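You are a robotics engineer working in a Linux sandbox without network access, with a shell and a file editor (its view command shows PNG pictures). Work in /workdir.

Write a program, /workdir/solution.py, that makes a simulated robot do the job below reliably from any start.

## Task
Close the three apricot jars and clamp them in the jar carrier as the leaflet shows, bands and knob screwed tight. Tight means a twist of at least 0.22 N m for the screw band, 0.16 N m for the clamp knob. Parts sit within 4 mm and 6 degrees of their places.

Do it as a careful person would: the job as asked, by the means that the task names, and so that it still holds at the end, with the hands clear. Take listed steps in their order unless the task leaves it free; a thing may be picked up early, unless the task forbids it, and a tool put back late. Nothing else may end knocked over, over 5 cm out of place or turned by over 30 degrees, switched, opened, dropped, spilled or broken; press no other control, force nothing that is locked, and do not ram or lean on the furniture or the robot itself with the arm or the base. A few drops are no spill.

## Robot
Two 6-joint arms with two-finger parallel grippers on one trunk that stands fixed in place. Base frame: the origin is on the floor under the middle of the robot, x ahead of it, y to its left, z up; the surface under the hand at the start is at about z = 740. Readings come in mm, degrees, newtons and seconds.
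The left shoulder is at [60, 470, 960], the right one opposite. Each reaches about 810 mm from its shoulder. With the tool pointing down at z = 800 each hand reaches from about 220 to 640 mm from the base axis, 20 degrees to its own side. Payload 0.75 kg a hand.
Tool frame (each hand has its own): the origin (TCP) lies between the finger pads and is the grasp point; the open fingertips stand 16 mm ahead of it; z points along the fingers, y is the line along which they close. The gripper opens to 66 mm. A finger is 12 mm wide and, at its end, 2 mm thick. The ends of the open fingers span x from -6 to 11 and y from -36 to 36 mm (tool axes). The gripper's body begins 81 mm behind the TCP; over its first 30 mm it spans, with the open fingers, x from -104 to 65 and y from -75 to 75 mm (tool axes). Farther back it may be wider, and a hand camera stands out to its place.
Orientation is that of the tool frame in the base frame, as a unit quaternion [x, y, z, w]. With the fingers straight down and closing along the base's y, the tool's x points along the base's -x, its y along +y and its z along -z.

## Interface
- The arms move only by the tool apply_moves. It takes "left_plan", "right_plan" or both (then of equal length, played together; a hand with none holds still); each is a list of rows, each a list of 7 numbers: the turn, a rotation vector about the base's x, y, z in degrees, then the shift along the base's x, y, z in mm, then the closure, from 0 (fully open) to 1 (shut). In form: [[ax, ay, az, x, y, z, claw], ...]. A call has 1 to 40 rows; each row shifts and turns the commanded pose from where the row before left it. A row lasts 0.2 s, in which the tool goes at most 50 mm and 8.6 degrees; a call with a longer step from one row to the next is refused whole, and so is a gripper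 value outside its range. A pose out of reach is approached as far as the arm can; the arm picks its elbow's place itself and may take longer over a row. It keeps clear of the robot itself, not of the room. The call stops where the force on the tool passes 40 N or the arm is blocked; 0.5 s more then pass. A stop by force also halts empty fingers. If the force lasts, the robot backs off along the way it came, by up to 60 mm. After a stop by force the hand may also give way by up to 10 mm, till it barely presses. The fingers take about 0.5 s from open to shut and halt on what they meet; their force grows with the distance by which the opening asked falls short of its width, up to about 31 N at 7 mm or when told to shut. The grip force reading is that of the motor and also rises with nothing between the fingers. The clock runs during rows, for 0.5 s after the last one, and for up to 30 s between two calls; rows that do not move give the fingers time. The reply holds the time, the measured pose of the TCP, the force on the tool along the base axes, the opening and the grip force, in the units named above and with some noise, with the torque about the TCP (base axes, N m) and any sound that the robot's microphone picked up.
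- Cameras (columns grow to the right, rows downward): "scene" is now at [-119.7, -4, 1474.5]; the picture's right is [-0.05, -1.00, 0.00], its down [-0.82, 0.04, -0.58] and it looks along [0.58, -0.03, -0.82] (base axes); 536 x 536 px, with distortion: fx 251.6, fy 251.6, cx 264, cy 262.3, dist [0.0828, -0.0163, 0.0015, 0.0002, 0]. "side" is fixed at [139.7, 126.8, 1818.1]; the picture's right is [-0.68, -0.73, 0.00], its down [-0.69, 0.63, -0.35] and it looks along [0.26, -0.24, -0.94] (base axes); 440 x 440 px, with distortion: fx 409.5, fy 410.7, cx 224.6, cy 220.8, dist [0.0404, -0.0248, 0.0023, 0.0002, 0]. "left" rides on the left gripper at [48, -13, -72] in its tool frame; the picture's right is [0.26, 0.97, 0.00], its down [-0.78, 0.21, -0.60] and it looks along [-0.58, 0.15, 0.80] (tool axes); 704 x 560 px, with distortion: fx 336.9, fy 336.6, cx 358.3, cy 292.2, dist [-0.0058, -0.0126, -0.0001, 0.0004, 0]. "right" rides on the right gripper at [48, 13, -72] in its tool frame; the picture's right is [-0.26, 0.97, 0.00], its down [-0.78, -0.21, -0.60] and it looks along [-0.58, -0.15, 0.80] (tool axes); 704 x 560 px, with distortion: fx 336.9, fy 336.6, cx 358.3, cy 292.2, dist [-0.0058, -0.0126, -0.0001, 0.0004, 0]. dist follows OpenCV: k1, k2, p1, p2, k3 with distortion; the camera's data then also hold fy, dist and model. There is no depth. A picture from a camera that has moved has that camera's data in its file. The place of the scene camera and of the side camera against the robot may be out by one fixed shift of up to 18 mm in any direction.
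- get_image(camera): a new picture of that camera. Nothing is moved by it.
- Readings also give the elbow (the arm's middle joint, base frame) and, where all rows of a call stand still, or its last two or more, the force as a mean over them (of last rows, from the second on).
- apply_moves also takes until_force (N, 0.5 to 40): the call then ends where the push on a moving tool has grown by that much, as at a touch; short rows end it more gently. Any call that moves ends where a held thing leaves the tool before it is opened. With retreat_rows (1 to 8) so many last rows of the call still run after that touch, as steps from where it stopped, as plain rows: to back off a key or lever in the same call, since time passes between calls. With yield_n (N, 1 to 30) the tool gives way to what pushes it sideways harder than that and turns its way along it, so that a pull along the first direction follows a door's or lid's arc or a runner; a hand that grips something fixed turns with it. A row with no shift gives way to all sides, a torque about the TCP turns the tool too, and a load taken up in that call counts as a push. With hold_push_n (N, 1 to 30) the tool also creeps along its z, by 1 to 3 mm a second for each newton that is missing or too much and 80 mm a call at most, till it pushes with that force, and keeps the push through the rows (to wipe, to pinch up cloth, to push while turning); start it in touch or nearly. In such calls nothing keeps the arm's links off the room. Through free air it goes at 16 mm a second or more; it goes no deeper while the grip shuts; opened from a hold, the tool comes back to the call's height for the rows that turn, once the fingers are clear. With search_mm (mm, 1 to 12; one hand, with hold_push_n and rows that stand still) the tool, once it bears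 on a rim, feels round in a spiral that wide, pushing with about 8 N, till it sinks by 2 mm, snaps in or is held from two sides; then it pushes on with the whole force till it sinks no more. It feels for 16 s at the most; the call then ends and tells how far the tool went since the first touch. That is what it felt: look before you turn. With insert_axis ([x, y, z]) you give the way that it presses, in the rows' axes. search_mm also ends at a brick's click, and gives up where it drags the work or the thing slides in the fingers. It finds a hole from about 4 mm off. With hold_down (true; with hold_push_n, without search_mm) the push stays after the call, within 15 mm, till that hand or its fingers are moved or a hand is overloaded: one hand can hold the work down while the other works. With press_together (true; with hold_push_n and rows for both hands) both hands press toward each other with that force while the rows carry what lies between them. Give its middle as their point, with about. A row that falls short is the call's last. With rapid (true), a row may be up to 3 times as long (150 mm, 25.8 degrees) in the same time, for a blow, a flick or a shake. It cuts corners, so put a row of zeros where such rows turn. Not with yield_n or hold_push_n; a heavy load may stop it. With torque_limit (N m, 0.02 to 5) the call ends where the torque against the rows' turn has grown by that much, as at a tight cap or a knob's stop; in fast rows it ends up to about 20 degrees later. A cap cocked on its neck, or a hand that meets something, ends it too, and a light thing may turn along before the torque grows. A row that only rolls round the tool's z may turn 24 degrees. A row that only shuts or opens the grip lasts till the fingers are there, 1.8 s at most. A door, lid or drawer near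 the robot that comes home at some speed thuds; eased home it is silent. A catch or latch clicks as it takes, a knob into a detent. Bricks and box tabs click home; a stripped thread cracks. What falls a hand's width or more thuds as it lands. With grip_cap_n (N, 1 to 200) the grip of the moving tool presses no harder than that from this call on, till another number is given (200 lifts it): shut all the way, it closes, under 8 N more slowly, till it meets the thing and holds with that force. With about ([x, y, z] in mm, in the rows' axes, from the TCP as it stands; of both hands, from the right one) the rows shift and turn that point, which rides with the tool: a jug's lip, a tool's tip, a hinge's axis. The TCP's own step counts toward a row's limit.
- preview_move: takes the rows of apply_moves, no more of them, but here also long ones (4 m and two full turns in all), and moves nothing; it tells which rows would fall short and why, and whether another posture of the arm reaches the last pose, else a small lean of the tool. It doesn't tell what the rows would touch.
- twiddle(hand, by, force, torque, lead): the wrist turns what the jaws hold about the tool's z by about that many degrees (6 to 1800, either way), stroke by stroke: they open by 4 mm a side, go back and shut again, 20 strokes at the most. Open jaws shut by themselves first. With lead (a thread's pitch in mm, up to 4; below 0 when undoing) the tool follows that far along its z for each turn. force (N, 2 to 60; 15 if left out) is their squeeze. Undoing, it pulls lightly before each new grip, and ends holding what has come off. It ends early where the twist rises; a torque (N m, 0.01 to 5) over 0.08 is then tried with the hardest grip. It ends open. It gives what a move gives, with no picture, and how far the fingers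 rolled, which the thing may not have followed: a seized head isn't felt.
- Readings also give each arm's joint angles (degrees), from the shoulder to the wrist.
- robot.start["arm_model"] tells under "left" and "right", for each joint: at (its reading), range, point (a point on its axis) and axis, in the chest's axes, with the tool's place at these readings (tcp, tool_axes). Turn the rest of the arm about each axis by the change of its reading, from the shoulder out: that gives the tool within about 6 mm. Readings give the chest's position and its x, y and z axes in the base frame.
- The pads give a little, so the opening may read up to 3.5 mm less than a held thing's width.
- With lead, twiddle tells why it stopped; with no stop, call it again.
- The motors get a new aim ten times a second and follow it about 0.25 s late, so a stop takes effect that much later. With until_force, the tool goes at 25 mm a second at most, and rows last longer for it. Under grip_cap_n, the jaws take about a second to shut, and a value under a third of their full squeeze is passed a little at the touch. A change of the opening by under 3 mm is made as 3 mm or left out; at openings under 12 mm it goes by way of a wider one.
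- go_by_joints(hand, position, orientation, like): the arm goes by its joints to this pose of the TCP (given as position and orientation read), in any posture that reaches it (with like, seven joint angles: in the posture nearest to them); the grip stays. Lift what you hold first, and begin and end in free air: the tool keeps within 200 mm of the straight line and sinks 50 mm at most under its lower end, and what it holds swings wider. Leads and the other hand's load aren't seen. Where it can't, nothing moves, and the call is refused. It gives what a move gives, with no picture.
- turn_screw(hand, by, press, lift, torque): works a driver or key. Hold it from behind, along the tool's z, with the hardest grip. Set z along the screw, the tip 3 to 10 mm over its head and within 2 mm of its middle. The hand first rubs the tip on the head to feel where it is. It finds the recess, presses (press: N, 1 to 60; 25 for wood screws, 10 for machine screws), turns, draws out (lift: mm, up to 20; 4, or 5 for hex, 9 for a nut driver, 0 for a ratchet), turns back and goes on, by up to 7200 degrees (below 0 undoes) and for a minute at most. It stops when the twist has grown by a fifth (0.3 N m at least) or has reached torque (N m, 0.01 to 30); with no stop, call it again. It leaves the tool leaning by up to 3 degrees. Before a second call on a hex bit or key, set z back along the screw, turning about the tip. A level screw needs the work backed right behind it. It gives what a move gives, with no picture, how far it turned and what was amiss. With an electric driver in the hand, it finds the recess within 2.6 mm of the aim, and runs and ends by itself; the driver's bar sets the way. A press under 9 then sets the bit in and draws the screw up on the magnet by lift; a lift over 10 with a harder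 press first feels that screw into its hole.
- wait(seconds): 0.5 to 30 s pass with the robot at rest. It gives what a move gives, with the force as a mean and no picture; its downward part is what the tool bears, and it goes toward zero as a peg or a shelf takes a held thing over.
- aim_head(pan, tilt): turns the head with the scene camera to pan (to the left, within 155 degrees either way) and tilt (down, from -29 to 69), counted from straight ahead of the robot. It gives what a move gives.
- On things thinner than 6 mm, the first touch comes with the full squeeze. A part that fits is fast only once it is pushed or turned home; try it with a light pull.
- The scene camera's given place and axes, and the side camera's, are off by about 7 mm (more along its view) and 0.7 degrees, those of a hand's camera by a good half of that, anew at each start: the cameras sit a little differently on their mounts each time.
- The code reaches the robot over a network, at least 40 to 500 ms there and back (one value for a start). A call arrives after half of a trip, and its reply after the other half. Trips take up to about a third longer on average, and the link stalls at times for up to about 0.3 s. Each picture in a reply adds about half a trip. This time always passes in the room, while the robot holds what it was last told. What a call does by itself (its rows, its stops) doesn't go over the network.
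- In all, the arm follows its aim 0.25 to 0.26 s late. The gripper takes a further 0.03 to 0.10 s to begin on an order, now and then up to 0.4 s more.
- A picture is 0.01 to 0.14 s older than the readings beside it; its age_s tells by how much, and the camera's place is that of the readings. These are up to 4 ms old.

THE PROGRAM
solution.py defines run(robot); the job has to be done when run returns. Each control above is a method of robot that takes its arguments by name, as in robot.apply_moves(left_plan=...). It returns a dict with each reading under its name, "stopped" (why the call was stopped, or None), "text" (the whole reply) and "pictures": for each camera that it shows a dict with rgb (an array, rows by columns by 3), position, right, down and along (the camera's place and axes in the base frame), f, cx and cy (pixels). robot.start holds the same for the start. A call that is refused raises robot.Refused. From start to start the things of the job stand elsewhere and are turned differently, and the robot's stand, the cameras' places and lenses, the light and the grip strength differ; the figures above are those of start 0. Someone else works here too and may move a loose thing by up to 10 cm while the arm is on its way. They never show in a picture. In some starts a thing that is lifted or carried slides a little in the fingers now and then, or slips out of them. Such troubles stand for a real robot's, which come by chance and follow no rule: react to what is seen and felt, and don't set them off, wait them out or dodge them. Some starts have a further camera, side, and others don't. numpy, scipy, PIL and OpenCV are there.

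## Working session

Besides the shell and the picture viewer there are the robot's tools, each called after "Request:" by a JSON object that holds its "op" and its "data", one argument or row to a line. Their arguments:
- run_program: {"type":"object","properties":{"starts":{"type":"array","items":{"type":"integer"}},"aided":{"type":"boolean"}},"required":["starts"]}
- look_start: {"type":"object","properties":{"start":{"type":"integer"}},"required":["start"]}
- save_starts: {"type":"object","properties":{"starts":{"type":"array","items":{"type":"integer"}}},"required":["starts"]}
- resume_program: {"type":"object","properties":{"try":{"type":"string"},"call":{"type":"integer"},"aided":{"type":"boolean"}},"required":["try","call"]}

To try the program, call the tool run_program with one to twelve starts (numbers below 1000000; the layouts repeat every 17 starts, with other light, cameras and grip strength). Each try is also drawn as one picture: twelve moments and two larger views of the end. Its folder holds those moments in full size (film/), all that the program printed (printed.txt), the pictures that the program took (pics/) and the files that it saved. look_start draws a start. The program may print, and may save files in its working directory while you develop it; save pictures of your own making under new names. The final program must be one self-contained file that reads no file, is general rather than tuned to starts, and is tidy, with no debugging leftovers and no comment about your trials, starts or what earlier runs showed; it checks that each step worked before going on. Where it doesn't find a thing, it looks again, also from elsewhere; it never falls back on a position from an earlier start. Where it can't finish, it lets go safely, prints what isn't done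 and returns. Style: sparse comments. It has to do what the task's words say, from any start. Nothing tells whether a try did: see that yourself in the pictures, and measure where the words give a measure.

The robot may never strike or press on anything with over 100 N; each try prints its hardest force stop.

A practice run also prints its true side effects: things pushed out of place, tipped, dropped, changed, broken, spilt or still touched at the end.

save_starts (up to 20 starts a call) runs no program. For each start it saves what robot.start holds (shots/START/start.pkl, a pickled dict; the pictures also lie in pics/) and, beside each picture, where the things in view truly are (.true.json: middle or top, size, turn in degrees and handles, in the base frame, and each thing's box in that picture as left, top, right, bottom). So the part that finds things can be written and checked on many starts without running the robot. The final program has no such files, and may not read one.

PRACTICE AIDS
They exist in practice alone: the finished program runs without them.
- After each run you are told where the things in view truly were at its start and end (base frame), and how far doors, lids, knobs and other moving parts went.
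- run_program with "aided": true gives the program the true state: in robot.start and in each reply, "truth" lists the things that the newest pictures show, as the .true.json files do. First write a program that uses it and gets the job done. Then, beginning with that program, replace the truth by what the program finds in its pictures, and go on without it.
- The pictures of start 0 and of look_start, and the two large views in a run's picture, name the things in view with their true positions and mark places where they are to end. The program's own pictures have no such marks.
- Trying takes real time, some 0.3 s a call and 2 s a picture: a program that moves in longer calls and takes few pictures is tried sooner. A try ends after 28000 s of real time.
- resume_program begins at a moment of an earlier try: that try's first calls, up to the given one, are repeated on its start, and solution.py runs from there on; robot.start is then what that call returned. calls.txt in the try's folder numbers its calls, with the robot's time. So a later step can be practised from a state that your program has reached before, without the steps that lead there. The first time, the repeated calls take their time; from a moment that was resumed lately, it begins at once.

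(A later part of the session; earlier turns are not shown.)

```bash
cd /workdir; cat src/c_dots.py src/d_sight.py
```

```text
WELLS = WELL_OFFSET * heading(np.array([0., 120, 240]))
DOTS = np.vstack([well + np.vstack([np.zeros(3), 10 * heading(np.arange(30., 360, 60)),
                                    20 * heading(np.arange(0., 360, 30))]) for well in WELLS])


def dark_spots(view):
    grey = cv2.GaussianBlur(view.rgb.astype(np.float32).mean(2), (0, 0), .7)
    around = cv2.morphologyEx(grey, cv2.MORPH_CLOSE, cv2.getStructuringElement(cv2.MORPH_ELLIPSE, (17, 17)))
    depth = (around - grey) / (around + 8)
    weight = np.maximum(depth - np.maximum(.15, .55 * cv2.dilate(depth, np.ones((7, 7)))), 0)
    count, labels, stats, _ = cv2.connectedComponentsWithStats((weight > 0).astype(np.uint8), connectivity=4)
    width, height, area = stats[:, 2:].T
    round_ones = np.flatnonzero((area >= 4) & (area < 250) & (area > .45 * width * height)
                                & (np.maximum(width, height) < 3 * np.minimum(width, height)))
    return np.array(ndimage.center_of_mass(weight, labels, round_ones)).reshape(-1, 2)[:, ::-1]


def match_dots(view, middle):
    """The dots in the floors of the wells: their numbers and pixels, and the carrier's pose as this view gives it."""
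    pixels = dark_spots(view)
    if len(pixels) < 25:
        return None
    spots = view.on_plane(pixels, TABLE + SEAT['jar'])[:, :2]
    near = flat(spots - middle[:2]) < 150
    pixels, spots = pixels[near], spots[near]
    gaps = flat(spots[:, None] - spots)
    votes = 2 * (np.abs(gaps - 10) < 1.5).sum(1) + (np.abs(gaps - 20) < 2).sum(1) - 2 * (np.abs(gaps - 16) < 2).sum(1)
    centres = spots[np.argsort(-votes)[:8]] @ [1, 1j]
    model, tree, best = DOTS[:, :2] @ [1, 1j], cKDTree(spots), []
    for first in centres:
        for second in centres:
            scale = (second - first) / (model[19] - model[0])
            if not .85 < abs(scale) < 1.15:
                continue
            guess = first + scale * (model - model[0])
            guess = np.c_[guess.real, guess.imag]
            for slack in (3.5, 2.5, 1.):
                apart, nearest = tree.query(guess)
                found = np.flatnonzero(apart < slack)
                warp = cv2.findHomography(DOTS[found, :2], spots[nearest[found]])[0] if len(found) >= 20 else None
                if warp is None:
                    break
                guess = cv2.perspectiveTransform(DOTS[None, :, :2], warp)[0]
            else:
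                if len(found) > len(best) and np.bincount(found // 19, minlength=3).min() >= 3:
                    best, seen, wells = found, pixels[nearest[found]], guess[::19]
    if len(best) < 28:
        return None
    return best, seen, upright([*wells.mean(0), TABLE], bearing(wells[0] - wells.mean(0)))


ERROR_SPREAD = np.array([1, .4, .4, 2.5, 1.5, 1.5, .6, .6, .6, 4, 4, 4.])


def calibrate(arms, sightings):
    """Fits the arms' errors and the carrier's poses to all dots seen; sightings are grouped by where it stood."""
    def misses(x):
        errors = dict(zip(HANDS, x[:24].reshape(2, 12)))
        result = [x[:24] / np.tile(ERROR_SPREAD, 2)]
        for group, (px, py, yaw) in zip(sightings, x[24:].reshape(-1, 3)):
            for view, numbers, pixels, seen in group:
                frame = upright([px, py, TABLE + SEAT['jar']], yaw + 120 * round((yaw_of(seen) - yaw) / 120))
                camera = arms[view.side].camera(view.angles, view.read, errors[view.side])
                result.append((view.project(apply(frame, DOTS[numbers]), camera) - pixels).ravel() / .6)
        return np.concatenate(result)

    stands = [[*group[0][3][:2, 3], yaw_of(group[0][3])] for group in sightings]
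    first = np.r_[arms['left'].error, arms['right'].error, np.ravel(stands)]
    fit = least_squares(misses, first, loss='soft_l1', f_scale=2., x_scale='jac', max_nfev=30)
    if np.quantile(np.abs(fit.fun[24:]), .98) > 3:
        raise Trouble('the carrier moved while it was measured')
    arms['left'].error, arms['right'].error = fit.x[:24].reshape(2, 12)
    return upright([*fit.x[-3:-1], TABLE], fit.x[-1])


BASE = 172, 838    # the front and the top of the robot's base


def finger(opening, depths):
    """The corners of a finger's sections at these places along the tool's z."""
    back, front, inner, outer = (np.interp(depths, [-75, -55, -45, -20, 0, 16], sizes) for sizes in (
        [-24, -25, -31, -19, -10, -6], [19, 22, 29, 18, 12, 11], [8, 6, 5, 3, 1, 0], [27, 27, 27, 19, 10, 3]))
    return np.array([np.c_[x, opening / 2 + y, depths] for x in (back, 0 * back, front) for y in (inner, outer)])


@lru_cache(maxsize=1)
def finger_mask(view):
    mask = np.zeros(view.rgb.shape[:2], np.uint8)
    for span in ([16., 0], [0., -20], [-20., -45], [-45., -62]):
        for side in (1, -1):
            corners = apply(view.tool, finger(view.width, np.array(span)).reshape(-1, 3) * [1, side, 1])
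            cv2.fillConvexPoly(mask, cv2.convexHull(view.project(corners).round().astype(np.int32)), 1)
    return cv2.dilate(mask, np.ones((3, 3))) > 0


def ramp(values, low, high):
    return np.clip((values - low) / (high - low), 0, 1)


def over_table(places):
    return (places[..., 0] > 200) & (places[..., 0] < 770) & (np.abs(places[..., 1]) < 660)


def table_colour(view, rgb):
    """The colour that the table, the bluest thing there, has or would have at each pixel."""
    small = cv2.resize(rgb, None, fx=1 / 8, fy=1 / 8, interpolation=cv2.INTER_AREA)
    pixels = np.dstack(np.indices(small.shape[:2])[::-1]) * 8 + 4
    table, blueness = ~finger_mask(view)[4::8, 4::8], np.log(small[..., 2] / small[..., 0])
    for likely in (small[..., 1] > 45, over_table(view.on_plane(pixels, TABLE).reshape(small.shape))):
        if np.sum(table & likely) >= 30:
            table &= likely
    for level in (.85, .5):
        table &= np.abs(blueness - np.quantile(blueness[table], level, method='nearest')) < .11
    layers = np.dstack([small, np.ones_like(blueness)]) * table[..., None]
    sums = cv2.GaussianBlur(layers, (0, 0), 5) + .01 * layers.mean((0, 1))
    return cv2.resize(sums[..., :3] / sums[..., 3:], rgb.shape[1::-1])


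@lru_cache(maxsize=1)
def analyse(view):
    """The slopes of brightness and warmth, and how much each pixel looks like each kind of thing."""
    rgb = cv2.GaussianBlur(view.rgb.astype(np.float32), (0, 0), .9) + 4
    table = table_colour(view, rgb)
    layers = np.dstack([rgb.mean(2), rgb[..., 0] - np.median(table[::8, ::8, 0] / table[::8, ::8, 2]) * rgb[..., 2]])
    scale = 8 * (cv2.GaussianBlur(layers[..., 0], (0, 0), 6) + 21)
    relative = np.log(rgb / table)
    light, warmth = relative.mean(2), relative[..., 0] - relative[..., 2]
    golden = ramp(warmth, .45, .7) * ramp(light, -1.5, -1.1)
    grey = ramp(warmth, .08, .18) * ramp(warmth, .7, .5) * ramp(light, -.9, -.6)
    return {'slopes': np.dstack([cv2.Sobel(layers, -1, 1, 0), cv2.Sobel(layers, -1, 0, 1)]) / scale[..., None],
            'jar': golden, 'fallen jar': golden, 'band': golden, 'star': grey, 'carrier': grey + golden,
            'lid': grey * (1 + ramp(light, -.05, .15)) / 2, 'knob': ramp(light, -.3, -.8) * (1 - golden),
            'table': ramp(np.abs(warmth), .2, .1) * ramp(light, -1, -.7)}


# An edge is a row of place, direction, outward direction and cue. A cue holds the weights of brightness and warmth
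# inside the edge, and whether their signs count.
ANY, WARM, DARK, BRIGHT = (1, 1, 0), (0, 1.5, 1), (-1, 0, 1), (1, 0, 1)


def edge_rows(places, directions, outward, cue):
    return np.hstack(np.broadcast_arrays(places, directions, outward, cue))


def ring(radius, z, cue, count=48, lobes=0.):
    angles = np.arange(count) * 360. / count
    out, wave = heading(angles), np.radians(8 * angles)[:, None]
    return edge_rows((radius + lobes * np.cos(wave)) * out + z * UP,
                     (radius * heading(angles + 90) - 8 * lobes * np.sin(wave) * out) * 2 * np.pi / count, out, cue)


def line(start, end, outward, cue, count=8):
    return edge_rows(np.linspace(start, end, count), (end - start) / count, outward, cue)


def contour(eye, radius, low, high, cue, count=48, lobes=0., ends=(1, 1)):
    """The outline of an upright cylinder as it is seen from the eye."""
    parts = [np.zeros((0, 12))]
    for z, cap in np.array([(low, -1), (high, 1)])[np.flatnonzero(ends)]:
        rim = ring(radius, z, cue, count, lobes)
        rim = rim[(rim[:, 6:9] @ eye > radius) != (cap * (eye[2] - z) > 0)]
        parts.append(rim + cap * np.eye(12)[8])
    if flat(eye) > radius and high - low > 11:
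        for side in (-1, 1):
            out = heading(bearing(eye) + side * np.degrees(np.arccos(radius / flat(eye))))
            parts.append(line(radius * out + low * UP, radius * out + high * UP, out, cue, int((high - low) / 5) + 2))
    return np.vstack(parts)


def jar_edges(eye):
    syrup = ring(19.2, 80, WARM) if eye[2] > 110 else contour(eye, 19.2, 79, 80, WARM, ends=(0, 1))
    return [syrup, contour(eye, 25.3, 4.5, 66, WARM, ends=(1, 0)),
            contour(eye, 28, 1, 67, ANY, ends=(1, 0)), contour(eye, 22.9, 77.5, 89, ANY, 32, ends=(0, 1))]


def star_edges(_):
    parts = [ring(11.9, 15.7, ANY, 32), ring(4.68, 15.7, ANY, 24)]
    for angle in (0., 120., 240.):
        out, side = heading(angle), heading(angle + 90)
        root, tip = 16 * out + 3 * UP, 79.5 * out + 3 * UP
        parts += [line(root + 8.75 * way, tip - 3 * out + 8.75 * way, way, ANY) for way in (side, -side)]
        parts.append(line(tip - 5 * side, tip + 5 * side, out, ANY, 3))
    return parts


def carrier_edges(eye):
    plate = contour(eye, 87.8, -.7, 5.5, WARM, 120)
    plate = plate[~is_hidden(eye, plate[:, :3], [Thing('well', pose(place=well)) for well in WELLS])]
    rim, dot = np.vstack([ring(30.8, 23, DARK, 24), ring(32.6, 23, BRIGHT, 24)]), ring(2.15, 8, DARK, 4)
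    at_rim = DOTS + (eye - DOTS) * 16 / (eye[2] - 8)
    return [plate, ring(3.4, 131.3, ANY, 12), contour(eye, 3.9, 20, 128, ANY, ends=(0, 0)),
            *(rim + np.r_[place, np.zeros(9)] for place in WELLS),
            *(dot + np.r_[place, np.zeros(9)] for place in DOTS[flat(at_rim - WELLS.repeat(19, 0)) < 27])]


EDGES = {
    'carrier': carrier_edges,
    'jar': jar_edges,
    'lid': lambda eye: [contour(eye, 22.5, 8.5, 12.7, ANY, 64)],
    'band': lambda eye: [ring(26.9, 20, ANY), ring(17.85, 20, ANY)],
    'star': star_edges,
    'knob': lambda eye: [contour(eye, 16.75, 18.3, 28.2, DARK, 80, .55)],
}
SOLIDS = {'jar': (28, 1, 88), 'lid': (21.5, 1, 12), 'band': (26, 1, 19), 'star': (11, 1, 15), 'knob': (16, 17, 26),
          'well': (33, 5, 24), 'arm': (10, -3, 0)}    # radius, bottom and top of what blocks the sight


def is_hidden(eye, places, things):
    """Which places have one of the things between them and the eye."""
    hidden = np.zeros(len(places), bool)
    for kind, frame in things:
        if kind in SOLIDS:
            radius, low, high = SOLIDS[kind]
            start, ends = apply(np.linalg.inv(frame), eye), apply(np.linalg.inv(frame), places)
            rays = ends - start
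            rises = np.where(rays[:, 2] == 0, 1e-9, rays[:, 2])
            first, last = np.sort(([[low], [high]] - start[2]) / rises, 0).clip(0, 1)
            nearest = np.clip(-rays[:, :2] @ start[:2] / (flat(rays) ** 2 + 1e-9), first, last)
            hidden |= (first < last) & (flat(start + nearest[:, None] * rays) < radius)
    return hidden


def in_sight(view, places, blockers):
    pixels = view.project(places).round().astype(int)
    seen = np.all((pixels > 4) & (pixels < np.array(view.rgb.shape[1::-1]) - 5), 1)
    seen[seen] = ~finger_mask(view)[tuple(pixels[seen].T[::-1])] & ~is_hidden(view.pose[:3, 3], places[seen], blockers)
    return seen


def visible_edges(view, parts, frame, blockers):
    """Places, pixels, outward normals, cues and lengths of the edges in sight; the parts are given in the frame."""
    eye, found = view.pose[:3, 3], []
    things = [Thing(kind, frame @ local) for kind, local in parts]
    for thing in things:
        rows = np.vstack(EDGES[thing.kind](apply(np.linalg.inv(thing.frame), eye)))
        rows[:, :9] = (rows[:, :9].reshape(-1, 3) @ thing.frame[:3, :3].T).reshape(-1, 9)
        rows[:, :3] += thing.frame[:3, 3]
        others = [other for other in things + blockers if other is not thing or thing.kind == 'star']
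        found.append(rows[in_sight(view, rows[:, :3], others)])
    places, directions, outward, cues = np.split(np.vstack(found), 4, 1)
    pixels = view.project(places)
    normals = (view.project(places + .01 * directions) - pixels) @ [[0, 1], [-1, 0]]
    normals *= np.sign(np.sum(normals * (view.project(places + outward) - pixels), 1))[:, None]
    lengths = flat(normals) + 1e-9
    return places, pixels, normals / lengths[:, None], cues, lengths


def edge_strength(slopes, pixels, normals, cues):
    """How well the picture shows each edge at each of its pixels."""
    found = cv2.remap(slopes, pixels.astype(np.float32), None, cv2.INTER_LINEAR)
    x, y = normals.T[..., None, None]
    across, along = (np.where(cues[:, 2:], np.sum(part * cues[:, None, :2], -1), flat(part))
                     for part in (-found[..., :2] * x - found[..., 2:] * y, found[..., :2] * y - found[..., 2:] * x))
    return np.maximum(across - .5 * np.abs(along), 0)


class EdgeFit:
    """Matches the edges of some parts to a view; a change is a shift and a turn of their guessed frame."""

    def __init__(self, view, parts, guess, spread, blockers):
        self.view, self.parts, self.guess, self.blockers = view, parts, guess, list(blockers)
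        self.slopes = analyse(view)['slopes']
        self.spread = np.array(spread, float)[[0, 0, 1, 2, 2, 3]] + 1e-3
        self.pivot = apply(guess @ parts[0].frame, UP * SHAPES[parts[0].kind].height * .7)

    def frame(self, change):
        return pose(turn(change[3:]), self.pivot + change[:3]) @ shifted(self.guess, -self.pivot)

    def sample(self, change):
        places, pixels, normals, cues, lengths = visible_edges(self.view, self.parts, self.frame(change), self.blockers)
        if len(pixels) < 15:
            raise LookupError
        steps = [*np.eye(3), *(np.cross(np.radians(axis), places - self.pivot - change[:3]) for axis in np.eye(3))]
        motion = np.stack([self.view.project(places + step) - pixels for step in steps], -1)
        return pixels, normals, cues, lengths / lengths.sum(), motion

    def search(self):
        """The best change on a coarse grid."""
        pixels, normals, cues, weights, motion = self.sample(np.zeros(6))
        blurred = cv2.GaussianBlur(self.slopes, (0, 0), 1.6)
        pace = 2.1 / np.maximum(np.sqrt(np.mean(np.einsum('ni,nij->nj', normals, motion) ** 2, 0)), 1e-3)
        counts = (3 * self.spread / pace).astype(int) * [1, 1, 1, 0, 0, 1]
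        grid = np.stack(np.meshgrid(*[np.arange(-n, n + 1) * step for n, step in zip(counts, pace)]), -1).reshape(-1, 6)
        grid, scores = grid[np.linalg.norm(grid / self.spread, axis=1) < 3.2], []
        for part in np.array_split(grid, len(grid) * len(pixels) // 100000 + 1):
            strength = edge_strength(blurred, pixels[:, None] + part @ motion.transpose(0, 2, 1), normals, cues)
            scores.append(weights @ (strength / (strength + .015)) - .006 * np.sum((part / self.spread) ** 2, 1))
        return grid[np.argmax(np.concatenate(scores))]

    def refine(self, change, reaches):
        """Draws the edges to the nearest ones in the picture; gives a score, the share that is seen and the frame."""
        for reach in reaches:
            pixels, normals, cues, weights, motion = self.sample(change)
            offsets, motion = np.linspace(-reach, reach, 33), np.einsum('ni,nij->nj', normals, motion)
            strength = edge_strength(self.slopes, pixels[:, None] + offsets[:, None] * normals[:, None], normals, cues)
            peaks = strength * (strength >= ndimage.maximum_filter1d(strength, 3, 1))
            peaks[:, [0, -1]] = 0
            best = np.argmax(peaks / (peaks + .02) * np.exp(-.5 * (offsets / reach) ** 2), 1)
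            peaks, misses = peaks[np.arange(len(best)), best], offsets[best]
            for _ in range(4):
                trust = weights * len(weights) / 2 * peaks / (peaks + .02) / (1 + (3 * misses / reach) ** 2)
                step = np.linalg.solve(motion.T * trust @ motion + np.diag(self.spread ** -2),
                                       motion.T * trust @ offsets[best] - change / self.spread ** 2)
                misses = offsets[best] - motion @ step
            change = change + step
        score = weights @ (peaks / (peaks + .01) * np.exp(-.5 * misses ** 2))
        support = weights @ ((peaks > .0086) & (np.abs(misses) < 1.3))
        return score - .004 * np.sum((change / self.spread) ** 2), support, self.frame(change)


def fit_edges(view, parts, guess, spread, blockers=()):
    """The frame near the guess whose edges match the picture, and the share of them that is seen."""
    fit = EdgeFit(view, parts, guess, spread, blockers)
    sight = np.r_[fit.pivot - view.pose[:3, 3], 0, 0, 0]
    try:
        change = fit.search()
        results = [fit.refine(change, (8, 6, 4, 3, 2, 2))]
        if spread[1] > 2:    # edges that run side by side also match at wrong distances
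            starts = [np.zeros(6), *(change + sight / np.linalg.norm(sight) * step for step in (-8, -4, 0, 4))]
            results += [fit.refine(start, (4, 3, 3, 2, 2)) for start in starts]
    except LookupError:
        return guess, 0.
    _, support, frame = max(results, key=lambda result: result[0])
    return frame, support


def circles(*sizes):
    return np.vstack([radius * heading(np.arange(0., 360, 20)) + z * UP for radius, z in sizes])


LYING = pose(turn([0, 90, 0]), [-48, 0, 28])    # a fallen jar, in the frame under its middle


def model(kind):
    return [Thing('jar', LYING) if kind == 'fallen jar' else Thing(kind, np.eye(4))]


# Points of a thing that show its colour, points around it that show the table, the share of its edges that has to be
# seen from far and from near, and the turns in which it is sought.
Looks = namedtuple('Looks', 'own around far near yaws')
LOOKS = {
    'jar': Looks(circles((18, 12), (12, 40), (17, 70)), circles((40, 10), (38, 70)), .4, .45, [0]),
    'fallen jar': Looks(box((-35, 19), (-18, 18), (28, 28), step=9), circles((40, 28)) * [1.5, 1, 1],
                        .5, .58, range(0, 360, 15)),
    'lid': Looks(circles((9, 13), (18, 13)), circles((32, 6)), .65, .55, [0]),
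    'band': Looks(circles((22.4, 20)), circles((38, 10)), .8, .7, [0]),
    'knob': Looks(circles((7, 28), (13, 25)), circles((27, 18)), .5, .45, [0]),
    'star': Looks(np.vstack([reach * WELLS + 3 * UP for reach in np.linspace(.35, 1.4, 8)]),
                  np.vstack([reach * WELLS @ turn(UP * side) for reach in (.7, 1.3) for side in (-60, -30, 30)]),
                  .7, .6, range(0, 120, 10)),
}
GRID = np.dstack(np.broadcast_arrays(*np.ogrid[140:840:3., -740:740:3.], TABLE))


def share(view, layer, places, blockers=()):
    """How much the places in sight look like the layer."""
    pixels = view.project(places[in_sight(view, places, blockers)]).round().astype(int)
    return analyse(view)[layer][tuple(pixels.T[::-1])].sum() / max(len(pixels), .25 * len(places))


def fit_thing(view, kind, guess, spread, blockers=()):
    """A spread tells how far the guess may be off: sideways and up in mm, and its tilt in degrees."""
    return fit_edges(view, model(kind), guess, (*spread, 12 if kind == 'knob' else 4), blockers)


def both_ways(kind, frame):
    return [frame, frame @ upright([-8, 0, 0], 180)] if kind == 'fallen jar' else [frame]


def measure(view, kind, guess, spread):
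    """The frame of a thing that is near the guess, or None."""
    frame, support = max((fit_thing(view, kind, way, spread) for way in both_ways(kind, guess)), key=lambda fit: fit[1])
    coloured = kind == 'band' or share(view, kind, apply(frame, LOOKS[kind].own)) > .2    # a band may glare white
    return frame if coloured and support > LOOKS[kind].near else None


def measure_load(view, load):
    """The load with the grip that the view shows, in which it may have slid down; None if it is not seen."""
    fits = []
    for drop in np.arange(0, SHAPES[load.kind].height / 2.5, 6):
        fits.append(fit_thing(view, load.kind, shifted(view.tool @ load.frame, -UP * drop), (3, 3, 3)))
        if fits[-1][1] > .75:
            break
    frame, support = max(fits, key=lambda fit: fit[1])
    return Thing(load.kind, np.linalg.inv(view.tool) @ frame) if support > LOOKS[load.kind].near else None


def top_view(view, layer, z, unseen):
    pixels = view.project(GRID + z * UP).astype(np.float32)
    layer = np.where(finger_mask(view), np.float32(unseen), layer)
    return cv2.remap(layer, pixels, None, cv2.INTER_LINEAR, borderValue=unseen)


def match_points(view, layer, points, yaws, unseen):
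    """For each turn and each place of the grid, how much these points around it look like the layer."""
    scores = np.zeros((len(yaws), *GRID.shape[:2]), np.float32)
    for z in np.unique(points[:, 2]):
        plane = top_view(view, analyse(view)[layer], z, unseen)
        for score, yaw in zip(scores, yaws):
            kernel, cells = np.zeros((61, 61), np.float32), points[points[:, 2] == z] @ turn(-UP * yaw) / 3 + 30.5
            np.add.at(kernel, tuple(cells.astype(int).T[:2]), 1 / len(points))
            score += cv2.filter2D(plane, -1, kernel)
    return scores


def candidates(view, kind):
    own, around, *_, yaws = LOOKS[kind]
    scores = match_points(view, kind, own, yaws, .2) ** 2 * match_points(view, 'table', around, yaws, .6)
    near = flat(GRID - view.pose[:3, 3]) < 1.3 * (view.pose[2, 3] - TABLE)
    best = cv2.GaussianBlur(scores.max(0), (0, 0), 1.2) * over_table(GRID) * near
    for row, column in np.argwhere((best > .35) & (best == ndimage.maximum_filter(best, 17))):
        yield from both_ways(kind, upright(GRID[row, column], yaws[scores[:, row, column].argmax()]))


def overlap(thing, other):
    """Whether two finds cannot both be there."""
    cores = [apply(frame, box((-20, 16), (0, 0), (0, 0)) if kind == 'fallen jar' else [0 * UP])
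             for kind, frame in (thing, other)]
    reach = sum({'star': 14, 'fallen jar': 25}.get(kind, .9 * SHAPES[kind].radius) for kind, _ in (thing, other))
    return flat(cores[0][:, None] - cores[1]).min() < (80 if thing.kind == other.kind == 'star' else reach)


def is_same(thing, other):
    aligned = thing.kind != 'fallen jar' or thing.frame[:3, 0] @ other.frame[:3, 0] > .9
    return thing.kind == other.kind and gap(thing.frame, other.frame) < 18 and aligned


def finds_in(view, known):
    for kind, looks in LOOKS.items():
        for guess in candidates(view, kind):
            frame, match = fit_thing(view, kind, guess, (3, 1, 0), known)
            own, itself = apply(frame, looks.own), [Thing(part, frame @ local) for part, local in model(kind)]
            match *= share(view, kind, own, known) * in_sight(view, own, known).mean()
            apart = share(view, 'table', apply(frame, looks.around), itself)
            thing = Thing(kind, on_table(frame))
            if match > looks.far and apart > .62 and not any(overlap(thing, other) for other in known):
                yield match, thing


def spot(views, known):
    """The things on the table that the views show beside the known ones, the surest first."""
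    def votes(find):
        match, thing = find
        return sum(max([0, *(vote for vote, other in seen if is_same(thing, other))]) for seen in finds), match

    finds, things = [list(finds_in(view, known)) for view in views], []
    for _, thing in sorted(sum(finds, []), key=votes, reverse=True):
        if not any(overlap(thing, other) for other in things):
            things.append(thing)
    return things


def seat_of(kind, well):
    """A part's place in the carrier's frame."""
    return pose(place=UP * SEAT[kind] + (0 if well is None else WELLS[well]))


def measure_carrier(view, guess, fitted, load=None):
    blockers = [Thing(kind, guess @ seat_of(kind, well)) for kind, well in fitted]
    blockers += [Thing(load.kind, view.tool @ load.frame)] if load else []
    blockers += [Thing('arm', frame @ pose(place=place))
                 for kind, frame in blockers if kind == 'star' for place in LOOKS[kind].own]
    for yaw in (0, 10, -10, 20, -20):
        frame, support = fit_edges(view, model('carrier'), guess @ upright(0 * UP, yaw), (4, 1.5, .4, 2), blockers)
        if support > .55:
            return frame
    return None


def find_carrier(views, fitted, yaw):
    """The widest thing on the table, turned so that its wells and what stands in them match."""
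    sums = sum(np.array([top_view(view, layer, 6, 0) for layer in (analyse(view)['carrier'], np.float32(1))])
               / np.linalg.norm(GRID - view.pose[:3, 3], axis=2) ** 4 for view in views)
    disc = cv2.getStructuringElement(cv2.MORPH_ELLIPSE, (59, 59))
    cover = cv2.filter2D((sums[0] / (sums[1] + 1e-13) - .4) * over_table(GRID), -1, disc / disc.sum())
    if cover.max() < .1:
        raise Trouble('the carrier was not found')
    middle = GRID.reshape(-1, 3)[cover.argmax()]
    view = max(views, key=lambda view: in_sight(view, middle + DOTS, []).mean() - flat(middle - view.pose[:3, 3]) / 1e3)
    parts = model('carrier') + [Thing(kind, seat_of(kind, well)) for kind, well in fitted]
    fits = [fit_edges(view, parts, upright(middle, yaw + more), (4, 2, 0, 2)) for more in range(-60, 60, 10)]
    return max(fits, key=lambda fit: fit[1])[0]
```

```bash
cd /workdir; cat src/e_plan.py; sed -n 1,330p src/f_job.py
```

```text
def gripper(opening):
    """Points of the fingers, the rail, the cameras and the wrist in the tool's frame."""
    fingers = finger(opening, np.arange(-74., 17, 6)).reshape(-1, 3)
    return np.vstack([fingers, fingers * [1, -1, 1], box((-24, 19), (-75, 75), (-100, -75), step=12),
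                      box((20, 64), (-24, 24), (-93, -71), step=12), box((-117, -38), (-21, 21), (-141, -97), step=16),
                      box((-38, 30), (-37, 37), (-225, -100), step=24)])


def clearance(points, things):
    """The least distance of the points from the robot's base and the things, and the nearest thing."""
    least, nearest = np.maximum(points[:, 0] - BASE[0], points[:, 2] - BASE[1]).min(), None
    for thing in things:
        local = points - thing.frame[:3, 3]
        for radius, height in SHAPES[thing.kind].bodies:
            out, over = flat(local) - radius, local[:, 2] - height
            distance = (np.hypot(np.maximum(out, 0), np.maximum(over, 0)) + np.minimum(np.maximum(out, over), 0)).min()
            if distance < least:
                least, nearest = distance, thing
    return least, nearest


def way_out(kind, place):
    """The shift that brings a thing out from under the robot's base, which overhangs the table."""
    return np.array([max(BASE[0] + 20 + SHAPES[kind].radius - place[0], 0), 0, 0])


def grasp_pose(kind, foot, yaw, lean):
    axes = downward(yaw, lean)
    low = apply(pose(axes), finger(0, np.array([16.])).reshape(-1, 3))[:, 2].min()
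    place = foot + UP * (SHAPES[kind].grip - 8) - 8 * axes[:, 2]
    return raised(pose(axes, place), foot[2] + SHAPES[kind].grip - 17 - low if kind != 'jar' else 0)


def hover_pose(kind, grasp):
    shape = SHAPES[kind]
    return shifted(grasp, grasp[:3, 2] * max(shape.height - shape.grip + 38, 48) / grasp[2, 2])


def lean_of(grip):
    """How far the fingers lean when the thing that they hold stands upright."""
    return bearing(-grip[[2, 0], 2])


def holding_pose(grip, foot, yaw, lean=0.):
    """The tool's pose that stands a thing, held with this grip, upright on its foot."""
    axes = downward(yaw, lean)
    axes = turn(np.degrees(np.cross(axes @ grip[:3, 2], UP))) @ axes
    return pose(axes, foot - axes @ grip[:3, 3])


class Grasp(namedtuple('Grasp', 'score room blocker hand yaw lean')):
    def over(self, thing):
        return grasp_pose(thing.kind, thing.frame[:3, 3], self.yaw, self.lean)


def approaches(thing, straight, leans):
    """Yaws and leans from which a thing can be taken, and what each costs."""
    if thing.kind == 'fallen jar':    # fingers that lean toward its bottom can stand it up
        return [(yaw_of(thing.frame) + flip, lean, abs(lean + 30) / 20 + 12 * (flip > 0 or lean >= 0))
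                for flip in (0, 180) for lean in (-42, -30, -17, 0, 20, 35, 48, 58)]
    return [(straight + swing, lean, abs(swing) * (.1 if lean else .015) + abs(lean) * .05 + 4 * (lean != 0))
            for lean in leans for swing in (range(-135, 136, 15) if lean < 20 else (0, -20, 20, -40, 40))]


def grasp_options(hand, thing, others, leans):
    arm, foot, points = hand.arm, thing.frame[:3, 3], gripper(SHAPES[thing.kind].opening)
    for yaw, lean, cost in approaches(thing, bearing(foot - arm.shoulder), leans):
        grasp = grasp_pose(thing.kind, foot, yaw, lean)
        stops = [grasp, hover_pose(thing.kind, grasp), raised(grasp, carry_height(thing.kind) - 60 * (lean > 55))]
        if all(arm.reaches(stop) and abs(arm.solve(stop)[3]) < 70 for stop in stops):
            room, blocker = clearance(np.vstack([apply(stop, points) for stop in stops[:2]]), others)
            cost += arm.stretch(grasp) / 200 + .3 * max(arm.stretch(stops[2]) - HEAVY.get(thing.kind, 600), 0)
            yield Grasp(min(room, 14) - cost, room, blocker, hand, yaw, lean)


def best_grasp(hands, thing, others, leans=(-28, -15, 0, 15, 25, 35, 42, 48, 52)):
    options = [option for hand in hands for option in grasp_options(hand, thing, others, leans)]
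    if not options:
        raise Trouble(f'the {thing.kind} is out of reach')
    return max(options, key=lambda option: option.score)


def free_spot(hand, thing, swing, lean, others, avoid):
    """A place on the table where the thing can be set down and taken again from straight above."""
    shape, shoulder, best = SHAPES[thing.kind], hand.arm.shoulder, (-np.inf, None)
    points = gripper(shape.opening)
    for spot in box((270, 600), (-520, 520), (TABLE, TABLE), step=25):
        grasp = grasp_pose(thing.kind, spot, bearing(spot - shoulder) + swing, lean)
        if not 300 < flat(spot - shoulder) < 525 - 2 * swing or in_zones(spot, shape.radius + 15, avoid):
            continue
        if not hand.arm.reaches(grasp) or not hand.arm.reaches(raised(grasp, carry_height(thing.kind))):
            continue
        room = min(70, *(flat(frame[:3, 3] - spot) - SHAPES[kind].radius - shape.radius for kind, frame in others))
        score = min(room, 3 * clearance(apply(grasp, points), others)[0]) - flat(spot - thing.frame[:3, 3]) / 25
        if room > 15 and score > best[0]:
            best = score, spot
    if best[0] < 0:
        raise Trouble(f'there is no room to set the {thing.kind} down')
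    return best[1]


def in_zones(place, radius, zones):
    return any(flat(place - middle) < radius + size for middle, size in zones)


def viewpoints(arm, middle, count=7):
    """Poses that show the place from several sides and distances, with the wrist turned differently."""
    dice = np.random.default_rng(1)
    for roll in np.linspace(-80, 80, count):
        for _ in range(300):
            yaw, lean, side, spin, ahead, beside, distance = dice.uniform(
                [-15, -25, -12, -20, -.58, -.1, 240], [15, 25, 12, 20, -.2, .1, 330])
            axes = downward(bearing(middle - arm.shoulder) + yaw, lean) @ turn([side, 0, 0]) @ turn(UP * (roll + spin))
            sight = axes @ [ahead, beside, .8] / np.linalg.norm([ahead, beside, .8])
            goal = pose(axes, middle - distance * sight - axes @ arm.mount[:3, 3])
            if goal[2, 3] > carry_height() - 10 and goal[0, 3] > BASE[0] + 50 and sight[2] < -.65 and arm.reaches(goal):
                yield goal
                break


STATION = np.array([304., 0, TABLE])    # both arms reach all wells here
HOLDS = (('left', -115), ('left', -98), ('right', 98))    # for each well, the hand that holds its jar and its heading
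SITE = [(STATION, 103), (STATION + [100, 0, 0], 22)]    # places and radii; behind a full carrier no hand gets in
KEEP_FREE = SITE + [(STATION + well - back * heading(way), 30)
                    for well, (_, way) in zip(WELLS, HOLDS) for back in (90, 125, 160)]
SURVEY = [(240, 505, -5, 0), (440, 485, 10, -5), (550, 430, -45, 10), (535, 230, -50, 15),
          (360, 315, 15, -5), (400, 195, -20, -5), (255, 90, -10, 0)]    # x, y, yaw, lean of the left hand

# How far over its seat a part comes to rest when it is set on, and how much higher it first meets the rim.
RESTS = {'jar': (0, 16), 'lid': (0, 6), 'band': (6, 11), 'star': (0, 24), 'knob': (6.5, 1.5)}
FEELS = [np.zeros(3), *(1.5 * heading(np.array([0., 180, 60, 240, 120, 300]))), *(3 * heading(np.arange(0., 360, 45)))]
Thread = namedtuple('Thread', 'pitch stroke most needed aim')
THREADS = {'band': Thread(4, 112, 1100, .22, .35), 'knob': Thread(1.25, 272, 3000, .16, .29)}

ON_TABLE, IN_PLACE = (5, 2.5, 0), (2.5, 2.5, 2)    # spreads of a guess


class Job:
    def __init__(self, robot):
        self.link = Link(robot)
        self.hands = {side: Hand(self.link, side) for side in HANDS}
        self.things = []       # what stands on the table, apart from the carrier
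        self.carrier = None    # its frame, with x toward the first well
        self.fitted = []       # (kind, well)
        self.sightings = []
        self.calibrated = False
        self.holder = None
        self.surveys = 0

    # Looking

    def use(self, hand):
        for other in self.hands.values():
            if other is not hand and other is not self.holder:
                other.park()
        return hand

    def survey(self):
        """Views of the whole table, each time from somewhat other places."""
        views, sway = [], heading(137. * self.surveys) * (self.surveys > 0)
        self.surveys += 1
        for hand in self.hands.values():
            side = np.sign(hand.arm.shoulder[1])
            self.use(hand).park()
            hand.grip(66)
            for x, y, yaw, lean in SURVEY:
                plain = pose(downward(side * yaw, lean), [x, side * y, TABLE + 330])
                swayed = pose(downward(side * yaw + 15 * sway[0], lean), plain[:3, 3] + 20 * sway)
                hand.travel(swayed if hand.arm.reaches(swayed) else plain)
                views.append(hand.look())
        return views

    def assembly(self):
        return [Thing('carrier', self.carrier)] + [Thing(kind, self.seat(kind, well)) for kind, well in self.fitted]

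    def note(self, view, hidden=()):
        """Adds what the view shows to what is known."""
        for thing in spot([view], [*self.assembly(), *hidden]):
            if all(other.kind == thing.kind for other in self.things if overlap(other, thing)):
                self.things = [other for other in self.things if not overlap(other, thing)] + [thing]

    def take_stock(self):
        views = self.survey()
        self.place_carrier(find_carrier(views, self.fitted, yaw_of(self.carrier) if self.fitted else 0))
        if not self.calibrated:
            self.calibrate()
        self.things, counted = [], [kind for kind, _ in self.fitted]
        for thing in spot([self.hands[view.side].placed(view) for view in views], self.assembly()):
            counted.append(thing.kind.split()[-1])
            if counted.count(counted[-1]) <= SHAPES[thing.kind].count:
                self.things.append(thing)

    def place_carrier(self, frame):
        if frame is None:
            raise Trouble('the carrier is not where it was')
        near = yaw_of(self.carrier) if self.fitted else 0
        self.carrier = upright([*frame[:2, 3], TABLE], near + wrap(yaw_of(frame) - near, 120))

    def calibrate(self):
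        """The hands look at the dots in the wells from many sides, which both can do only at the station."""
        group, middle = [], self.carrier[:3, 3]
        for hand in self.hands.values():
            self.use(hand).rise()
            for goal in viewpoints(hand.arm, middle):
                hand.move(goal)
                view = hand.look()
                if found := match_dots(view, middle):
                    group.append((view, *found))
        if len(group) < 5:
            raise Trouble('the wells of the carrier were not seen')
        arms = {side: hand.arm for side, hand in self.hands.items()}
        self.place_carrier(calibrate(arms, self.sightings + [group]))
        self.sightings.append(group)
        self.calibrated = flat(self.carrier[:3, 3] - STATION) < 20

    def seat(self, kind, well):
        return self.carrier @ seat_of(kind, well)

    def yaw_over(self, hand, well):
        """Over a well, the fingers stand clear of the post."""
        straight = bearing(self.carrier[:3, 3] - hand.arm.shoulder)
        return straight if well is None else straight + wrap(yaw_of(self.carrier) + 120 * well - straight, 180)

    def inspect(self, hand, well):
        """A view from over the well or the post, which also brings the carrier's pose up to date."""
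        self.use(hand).grip(66)
        foot = self.seat('jar', well)[:3, 3]
        hand.travel(pose(downward(self.yaw_over(hand, well)), [*foot[:2], carry_height()]))
        view = hand.look()
        self.place_carrier(measure_carrier(view, self.carrier, self.fitted))
        return view

    def regard(self, hand):
        """Brings the grip up to date; tells whether the load is held well."""
        load = hand.load if hand.load.kind == 'carrier' else measure_load(hand.look(), hand.load)
        hand.load = load or hand.load
        return load is not None and abs(hand.width - SHAPES[load.kind].width) < 3.5

    def check_grip(self, hand):
        if not self.regard(hand):
            raise Trouble(f'the {hand.load.kind} is not held as it should be')

    # Handling things on the table

    def around(self, thing):
        """All that stands in the way of a hand that goes for the thing."""
        others = [other for other in self.things if thing.kind != other.kind or gap(other.frame, thing.frame) > 25]
        return others + self.assembly() * (thing.kind != 'carrier')

    def plan(self, thing, hands=None):
        hands = hands or self.hands.values()
        grasp = best_grasp(hands, thing, self.around(thing))
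        if grasp.room < 3 and grasp.blocker is not None and any(grasp.blocker is other for other in self.things):
            blocker = grasp.blocker
            way = [(thing.frame[:3, 3] - back * heading(grasp.yaw), 80) for back in (0, 80, 160)]
            self.shift(blocker, best_grasp(self.hands.values(), blocker, self.around(blocker)), way)
            grasp = best_grasp(hands, thing, self.around(thing))
        return grasp

    def grab(self, thing, grasp):
        kind, hand = thing.kind, self.use(grasp.hand)
        hand.grip(SHAPES[kind].opening)
        hand.travel(hand.over(hover_pose(kind, grasp.over(thing))))
        self.note(hand.look())
        thing = next((other for other in self.things if other.kind == kind and overlap(other, thing)), thing)
        hover, points = hover_pose(kind, grasp.over(thing)), gripper(SHAPES[kind].opening)
        if clearance(apply(hover, points), self.around(thing))[0] < 2:
            raise Trouble(f'there is no room over the {kind}')
        hand.move(hover, speed=20.)
        if kind == 'carrier':
            frame = measure_carrier(hand.look(), thing.frame, self.fitted)
        else:
            frame = measure(hand.look(), kind, thing.frame, ON_TABLE)
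        if frame is None:
            raise Trouble(f'the {kind} is not where it was')
        goal = grasp.over(Thing(kind, frame))
        if clearance(apply(goal, points), self.around(thing))[0] < 0:
            raise Trouble(f'there is no room around the {kind}')
        self.seize(hand, kind, frame, goal)
        self.things = [other for other in self.things if gap(other.frame, frame) > 25]

    def pick(self, thing, grasp):
        hand = grasp.hand
        self.grab(thing, grasp)
        slide = way_out(thing.kind, hand.tool[:3, 3])
        if slide.any():
            hand.move(shifted(hand.tool, slide + 5 * UP), speed=8.)
        hand.rise()
        self.check_grip(hand)

    def seize(self, hand, kind, frame, goal):
        shape, opening = SHAPES[kind], hand.width
        above = shifted(goal, UP * (shape.height - shape.grip + 23))
        hand.move(above, speed=12.)
        hand.settle(above, 1.2, 2.5, 1.5)
        hand.move(goal, speed=6.)
        hand.settle(goal, 1., 1.2, 1.)
        grip = np.linalg.inv(hand.tool) @ frame
        if abs(hand.grip() - shape.width) > 3:
            hand.release(opening)
            raise Trouble(f'the fingers missed the {kind}')
        grip[1, 3] = 0
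        hand.load = Thing(kind, grip)

    def touch_down(self, hand, foot, yaw, lean):
        """Lowers the load from a little over the table; tells how high it came to rest."""
        self.regard(hand)
        goal = holding_pose(hand.load.frame, foot - 3 * UP, yaw, lean)
        above = shifted(goal, UP * (20 if hand.load.kind == 'carrier' else 12))
        hand.move(above, speed=8.)
        hand.settle(above, 1.5, 3, 1.)
        return hand.lower(goal) - 3

    def leave(self, hand):
        kind, grip = hand.load
        thing = Thing(kind, on_table(hand.tool @ grip))
        hand.release(SHAPES[kind].opening)
        hand.rise()
        return thing

    def put_aside(self, hand, avoid=()):
        """Sets the load down on a free spot; a fallen jar is stood up, or turned so that this can be done next."""
        if hand.load.kind == 'fallen jar' and 0 < lean_of(hand.load.frame @ LYING) < 78:
            hand.load = Thing('jar', hand.load.frame @ LYING)
        kind, avoid = hand.load.kind, [*KEEP_FREE, *avoid]
        swing, lean = 40 * (kind == 'fallen jar'), lean_of(hand.load.frame)
        for highest in (6, 6, 15, 15):
            held = Thing(kind, hand.tool @ hand.load.frame)
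            foot = free_spot(hand, held, swing, lean, self.things + self.assembly(), avoid)
            yaw = bearing(foot - hand.arm.shoulder) + swing
            hand.travel(hand.over(holding_pose(hand.load.frame, foot + 25 * heading(yaw), yaw, lean)))
            view = hand.look()
            hand.load = measure_load(view, hand.load) or hand.load
            self.note(view, [Thing(kind, view.tool @ hand.load.frame)])
            if not self.within([(foot, SHAPES[kind].radius + 12)]):
                hand.travel(holding_pose(hand.load.frame, foot + 22 * UP, yaw, lean))
                if self.touch_down(hand, foot, yaw, lean) < highest:
                    self.things.append(self.leave(hand))
                    return self.things[-1]
            avoid.append((foot, 10))
        raise Trouble(f'there is no room to set the {kind} down')

    def shift(self, thing, grasp, avoid=()):
        self.pick(thing, grasp)
        return self.put_aside(grasp.hand, avoid)

    def within(self, zones):
        return [thing for thing in self.things if in_zones(thing.frame[:3, 3], SHAPES[thing.kind].radius, zones)]

    def clear(self, zones):
        while found := self.within(zones):
            thing = max(found, key=lambda thing: SHAPES[thing.kind].height)
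            self.shift(thing, self.plan(thing), zones)

    def nearest_hand(self, thing):
        return min(self.hands.values(), key=lambda hand: flat(thing.frame[:3, 3] - hand.arm.shoulder))

    def fetch(self, kind):
        """The handiest thing of a kind, brought to where a hand can take it from straight above."""
        found = [thing for thing in self.things if thing.kind.endswith(kind)]
        if not found:
            raise Trouble(f'no {kind} was found')
        thing = min(found, key=lambda thing: flat(thing.frame[:3, 3] - self.nearest_hand(thing).arm.shoulder))
        for _ in range(4):
            grasp = self.plan(thing)
            if thing.kind == kind and not grasp.lean:
                return thing, grasp
            thing = self.shift(thing, grasp)
            if thing.kind == kind:
                return thing, best_grasp([grasp.hand], thing, self.around(thing), [0])
        raise Trouble(f'the {kind} could not be stood up')

    def carry_carrier(self):
        """Far out, the carrier is too heavy for the arm, which first draws it in over the table."""
        place, carrier = self.carrier[:3, 3], Thing('carrier', self.carrier)
        hand = self.nearest_hand(carrier)
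        slide = heading(bearing(hand.arm.shoulder - place)) * max(flat(place - hand.arm.shoulder) - 590, 0)
        slide += way_out('carrier', place)
        self.clear([*SITE, (place + slide / 2, 98), (place + slide, 98)])
        grasp = self.plan(carrier, [hand])
        self.grab(carrier, grasp)
        hand.move(shifted(hand.tool, slide + 5 * UP), speed=8.)
        self.land_carrier(hand, grasp.lean)
        return hand

    def land_carrier(self, hand, lean):
        yaw = bearing(STATION - hand.arm.shoulder)
        hand.travel(holding_pose(hand.load.frame, STATION + 22 * UP, yaw, lean))
        self.touch_down(hand, STATION, yaw, lean)
        self.place_carrier(self.leave(hand).frame)

    def turn_carrier(self):
        self.clear(SITE)
        carrier = Thing('carrier', self.carrier)
        grasp = best_grasp(self.hands.values(), carrier, self.around(carrier), [0])
        hand, straight = grasp.hand, bearing(STATION - grasp.hand.arm.shoulder)
        self.grab(carrier, grasp._replace(yaw=straight))
        yaw = straight - yaw_of(self.carrier)
        hand.move(shifted(hand.tool, 35 * UP), holding_pose(hand.load.frame, STATION + 30 * UP, yaw), speed=8.)
        self.touch_down(hand, STATION, yaw, 0)
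        self.place_carrier(self.leave(hand).frame)
        return hand

    def station_carrier(self):
        """Brings the carrier to where both hands reach its wells, with one well straight ahead."""
        covered = ('star', None) in self.fitted    # then the post cannot be gripped
        for _ in range(5):
            slack, off = 4 if covered else 2 if self.fitted else 1, flat(self.carrier[:3, 3] - STATION)
            if off < 6 * slack and abs(yaw_of(self.carrier)) < 5 * slack:
                return self.clear(SITE[1:])
            if covered:
                break
            hand = self.turn_carrier() if off < 20 else self.carry_carrier()
            if self.calibrated:
                self.inspect(hand, None)
            else:
                self.take_stock()
        raise Trouble('the carrier could not be brought within reach of both hands')

    # Putting together

    def is_seated(self, frame, kind, well, over=0):
        seat = shifted(self.seat(kind, well), UP * over)
        if frame is None or gap(frame, seat) > 5.5 or not -6 < frame[2, 3] - seat[2, 3] < 3.2 or tilt_of(frame) > 5:
            return False
        return kind != 'star' or abs(wrap(yaw_of(frame) - yaw_of(seat), 120)) < 3

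    def find_in_carrier(self, hand, kind, well, over=0):
        view = self.inspect(hand, well)
        return measure(view, kind, shifted(self.seat(kind, well), UP * over), IN_PLACE)

    def aim(self, hand, well, foot, roll=0.):
        """The tool's pose that stands its load on this foot."""
        (kind, grip), yaw = hand.load, self.yaw_over(hand, well) + roll
        if kind == 'star':
            yaw += wrap(yaw_of(self.carrier) - yaw_of(holding_pose(grip, foot, yaw) @ grip), 120)
        return holding_pose(grip, foot, yaw)

    def offer(self, hand, well, foot):
        """Brings the load over its place."""
        rim = foot + UP * RESTS[hand.load.kind][1]
        hand.travel(hand.over(self.aim(hand, well, rim + 45 * UP)))
        frame = measure_carrier(hand.look(), self.carrier, self.fitted, hand.load)
        if frame is None or gap(frame, self.carrier) > 3 or abs(wrap(yaw_of(frame) - yaw_of(self.carrier))) > 3:
            raise Trouble('the carrier is not where it was')
        for height in (45, 8):
            hand.move(self.aim(hand, well, rim + height * UP), speed=12.)
            self.check_grip(hand)
```

```bash
cd /workdir; sed -n 331,529p src/f_job.py
```

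```text
    def set_on(self, hand, well, foot):
        kind = hand.load.kind
        depth = RESTS[kind][1]
        highest = depth + 2 if kind == 'lid' else 3.5
        for offset in FEELS:
            aim = self.aim(hand, well, foot + offset, THREADS[kind].stroke / 2 if kind in THREADS else 0)
            hand.settle(shifted(aim, UP * (depth + 4)))
            height = hand.lower(aim)
            for _ in range(3):
                if kind != 'lid' and 2.5 < height < depth + 3:
                    hand.wiggle()
                    height = hand.lower(aim)
            if self.regard(hand):
                frame = hand.tool @ hand.load.frame
                height = min(height, frame[2, 3] - foot[2]) if tilt_of(frame) < 7 else np.inf
            elif kind == 'band':
                raise Trouble('the band is askew in the fingers')
            if height < highest and (kind not in THREADS or self.start_thread(hand, kind)):
                return
        raise Trouble(f'the {kind} did not go on')

    def put_on(self, hand, well, below):
        kind = hand.load.kind
        foot = np.r_[below[:2, 3], TABLE + SEAT[kind] + RESTS[kind][0]]
        self.offer(hand, well, foot)
        self.set_on(hand, well, foot)
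        hand.release(SHAPES[kind].width + 12)
        self.fitted.append((kind, well))
        hand.rise()

    def take_off(self, hand, kind, well, frame):
        hand.grip(SHAPES[kind].width + 12)
        self.seize(hand, kind, frame, grasp_pose(kind, frame[:3, 3], self.yaw_over(hand, well), 0))
        self.fitted.remove((kind, well))
        hand.rise()

    def fit(self, kind, well=None, hand=None):
        """Sets a part on, unless it is there, and makes sure that it sits; gives its frame."""
        self.station_carrier()
        hand, below = hand or self.hands['left'], self.seat(kind, well)
        if (kind, well) not in self.fitted:
            thing, grasp = self.fetch(kind)
            hand = grasp.hand
            if kind == 'band':
                below = self.fit('lid', well, hand)
            else:
                self.inspect(hand, well)
                below = self.seat(kind, well)
            self.pick(thing, grasp)
            self.put_on(hand, well, below)
        for tries in range(3):
            frame = self.find_in_carrier(hand, kind, well, RESTS[kind][0])
            if self.is_seated(frame, kind, well, RESTS[kind][0]):
                return frame
            if frame is None:
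                self.fitted.remove((kind, well))
            if frame is None or kind == 'knob' or tries == 2:
                raise Trouble(f'the {kind} does not sit in its place')
            self.take_off(hand, kind, well, frame)
            self.put_on(hand, well, below)

    def hold_jar(self, well):
        side, way = HOLDS[well]
        hand, forward = self.use(self.hands[side]), heading(way + yaw_of(self.carrier) * (well == 0))
        goal = pose(downward(bearing(forward), 84), self.seat('jar', well)[:3, 3] + 57 * UP - 6 * forward)
        hand.grip(66)
        hand.park()
        hand.jump(shifted(goal, 140 * UP - 70 * forward), 60 * np.sign(hand.arm.shoulder[1]) * np.eye(6)[3])
        self.holder = hand
        hand.move(shifted(goal, 15 * UP - 70 * forward), shifted(goal, -45 * forward), speed=15.)
        hand.settle(shifted(goal, -45 * forward), 1, 2, 1.5)
        hand.move(goal, speed=8.)
        hand.settle(goal, 1, 2, 1.5)
        if abs(hand.grip() - SHAPES['jar'].width) > 3:
            raise Trouble('the fingers missed the jar')
        hand.send([hand.bearing_down(0)])
        return self.hands[HANDS[1 - HANDS.index(side)]]

    def free_jar(self):
        hand, self.holder = self.holder, None
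        hand.release(66)
        back = shifted(hand.tool, -70 * heading(bearing(hand.tool[:3, 2])))
        hand.move(shifted(back, 15 * UP), raised(back, TABLE + 215), speed=15.)
        hand.park()

    def stroke(self, hand, thread, running):
        """Turns clockwise under a light push; tells how far, and the twist beyond that of the free thread."""
        first = hand.angles[5]
        try:
            hand.roll(thread.stroke, hand.bearing_down(3), step=7.5, torque_limit=.18)
            doubt = 0
        except Stopped:
            doubt = 9
        twist = hand.twist - np.median(running)
        for count in range(22):
            if count and twist >= thread.aim or twist < .14 and count >= doubt:
                break
            hand.roll(max(1.2, -twist / STIFFNESS[5]) if twist < thread.aim else 0, hand.command, rest=2)
            twist = hand.twist - np.median(running)
        if twist < .14:
            running.append(hand.twist)
        return hand.angles[5] - first, twist

    def start_thread(self, hand, kind):
        """Screws the load on a little; the knob is then pulled at until it resists or comes up."""
        done, _ = self.stroke(hand, THREADS[kind], [.05])
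        if kind == 'band':
            return True
        height = hand.tool[2, 3]
        for pull in np.arange(1, 20, 1.5):
            hand.send([hand.bearing_down(-pull)], rest=2)
            if hand.reading('contact_force')[2] < -10:
                return True
            if hand.tool[2, 3] > height + 5:
                break
        hand.roll(-done, hand.command)
        return False

    def tighten(self, kind, well=None):
        self.station_carrier()
        self.clear(KEEP_FREE)
        shape, thread = SHAPES[kind], THREADS[kind]
        held = 1 if well is None else well
        self.inspect(self.hands[HOLDS[held][0]], None)
        hand = self.hold_jar(held)
        frame = self.find_in_carrier(hand, kind, well, 4)
        if frame is None:
            raise Trouble(f'the {kind} is not in its place')
        middle = self.yaw_over(hand, well)
        goal = grasp_pose(kind, frame[:3, 3], middle + thread.stroke / 2, 0)
        opening, running, turned, done, twist = shape.width + 10, [.05], 0, 0, 0
        while twist < thread.needed + .04:
            if turned > thread.most:
                raise Trouble(f'the {kind} does not get tight')
            if done and not hand.unsure:
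                hand.roll(-done, hand.bearing_down(0))
            else:
                hand.travel(shifted(goal, 28 * UP))
                hand.settle(shifted(goal, 28 * UP), 1, 2, 1)
            hand.settle(goal, .8, 1.5, 1)
            if abs(hand.grip() - shape.width) > 3:
                raise Trouble(f'the fingers missed the {kind}')
            done, twist = self.stroke(hand, thread, running)
            hand.release(opening)
            turned += done
            goal[2, 3] = max(goal[2, 3] - thread.pitch * done / 360, TABLE + SEAT[kind] + shape.grip)
        hand.rise()
        hand.park()
        self.free_jar()
        if not self.is_seated(self.find_in_carrier(hand, kind, well), kind, well):
            raise Trouble(f'the {kind} is tight but not down in its place')

    def let_go(self):
        for hand in self.hands.values():
            if hand is not self.holder and not hand.parked:
                if hand.load and hand.grip() > EMPTY:
                    if hand.load.kind == 'carrier':
                        self.land_carrier(hand, lean_of(hand.load.frame))
                    else:
                        self.put_aside(hand)
                hand.release(hand.width + 12)
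                hand.park()
        if self.holder:
            self.free_jar()

    def steps(self):
        yield 'setting up the carrier', self.station_carrier, ()
        for kind in ('jar', 'lid', 'band'):
            for well in range(3):
                yield f'setting on {kind} {well + 1}', self.fit, (kind, well)
        for well in range(3):
            yield f'tightening band {well + 1}', self.tighten, ('band', well)
        yield 'setting on the star', self.fit, ('star',)
        yield 'setting on the knob', self.fit, ('knob',)
        yield 'tightening the knob', self.tighten, ('knob',)


def run(robot):
    job = Job(robot)
    steps, failures, lost = list(job.steps()), 0, True
    while steps and failures < 6:
        name, step, arguments = steps[0]
        try:
            if lost:
                job.let_go()
                job.take_stock()
            step(*arguments)
            steps, failures, lost = steps[1:], 0, False
        except Trouble as trouble:
            print(f'{name}: {trouble}')
            failures, lost = failures + 1, True
    for _ in range(3):
        try:
            job.let_go()
            break
        except Trouble as trouble:
            print(f'letting go: {trouble}')
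    print('Not done: ' + ', '.join(name for name, _, _ in steps) if steps else 'The jars are closed and clamped.')
```

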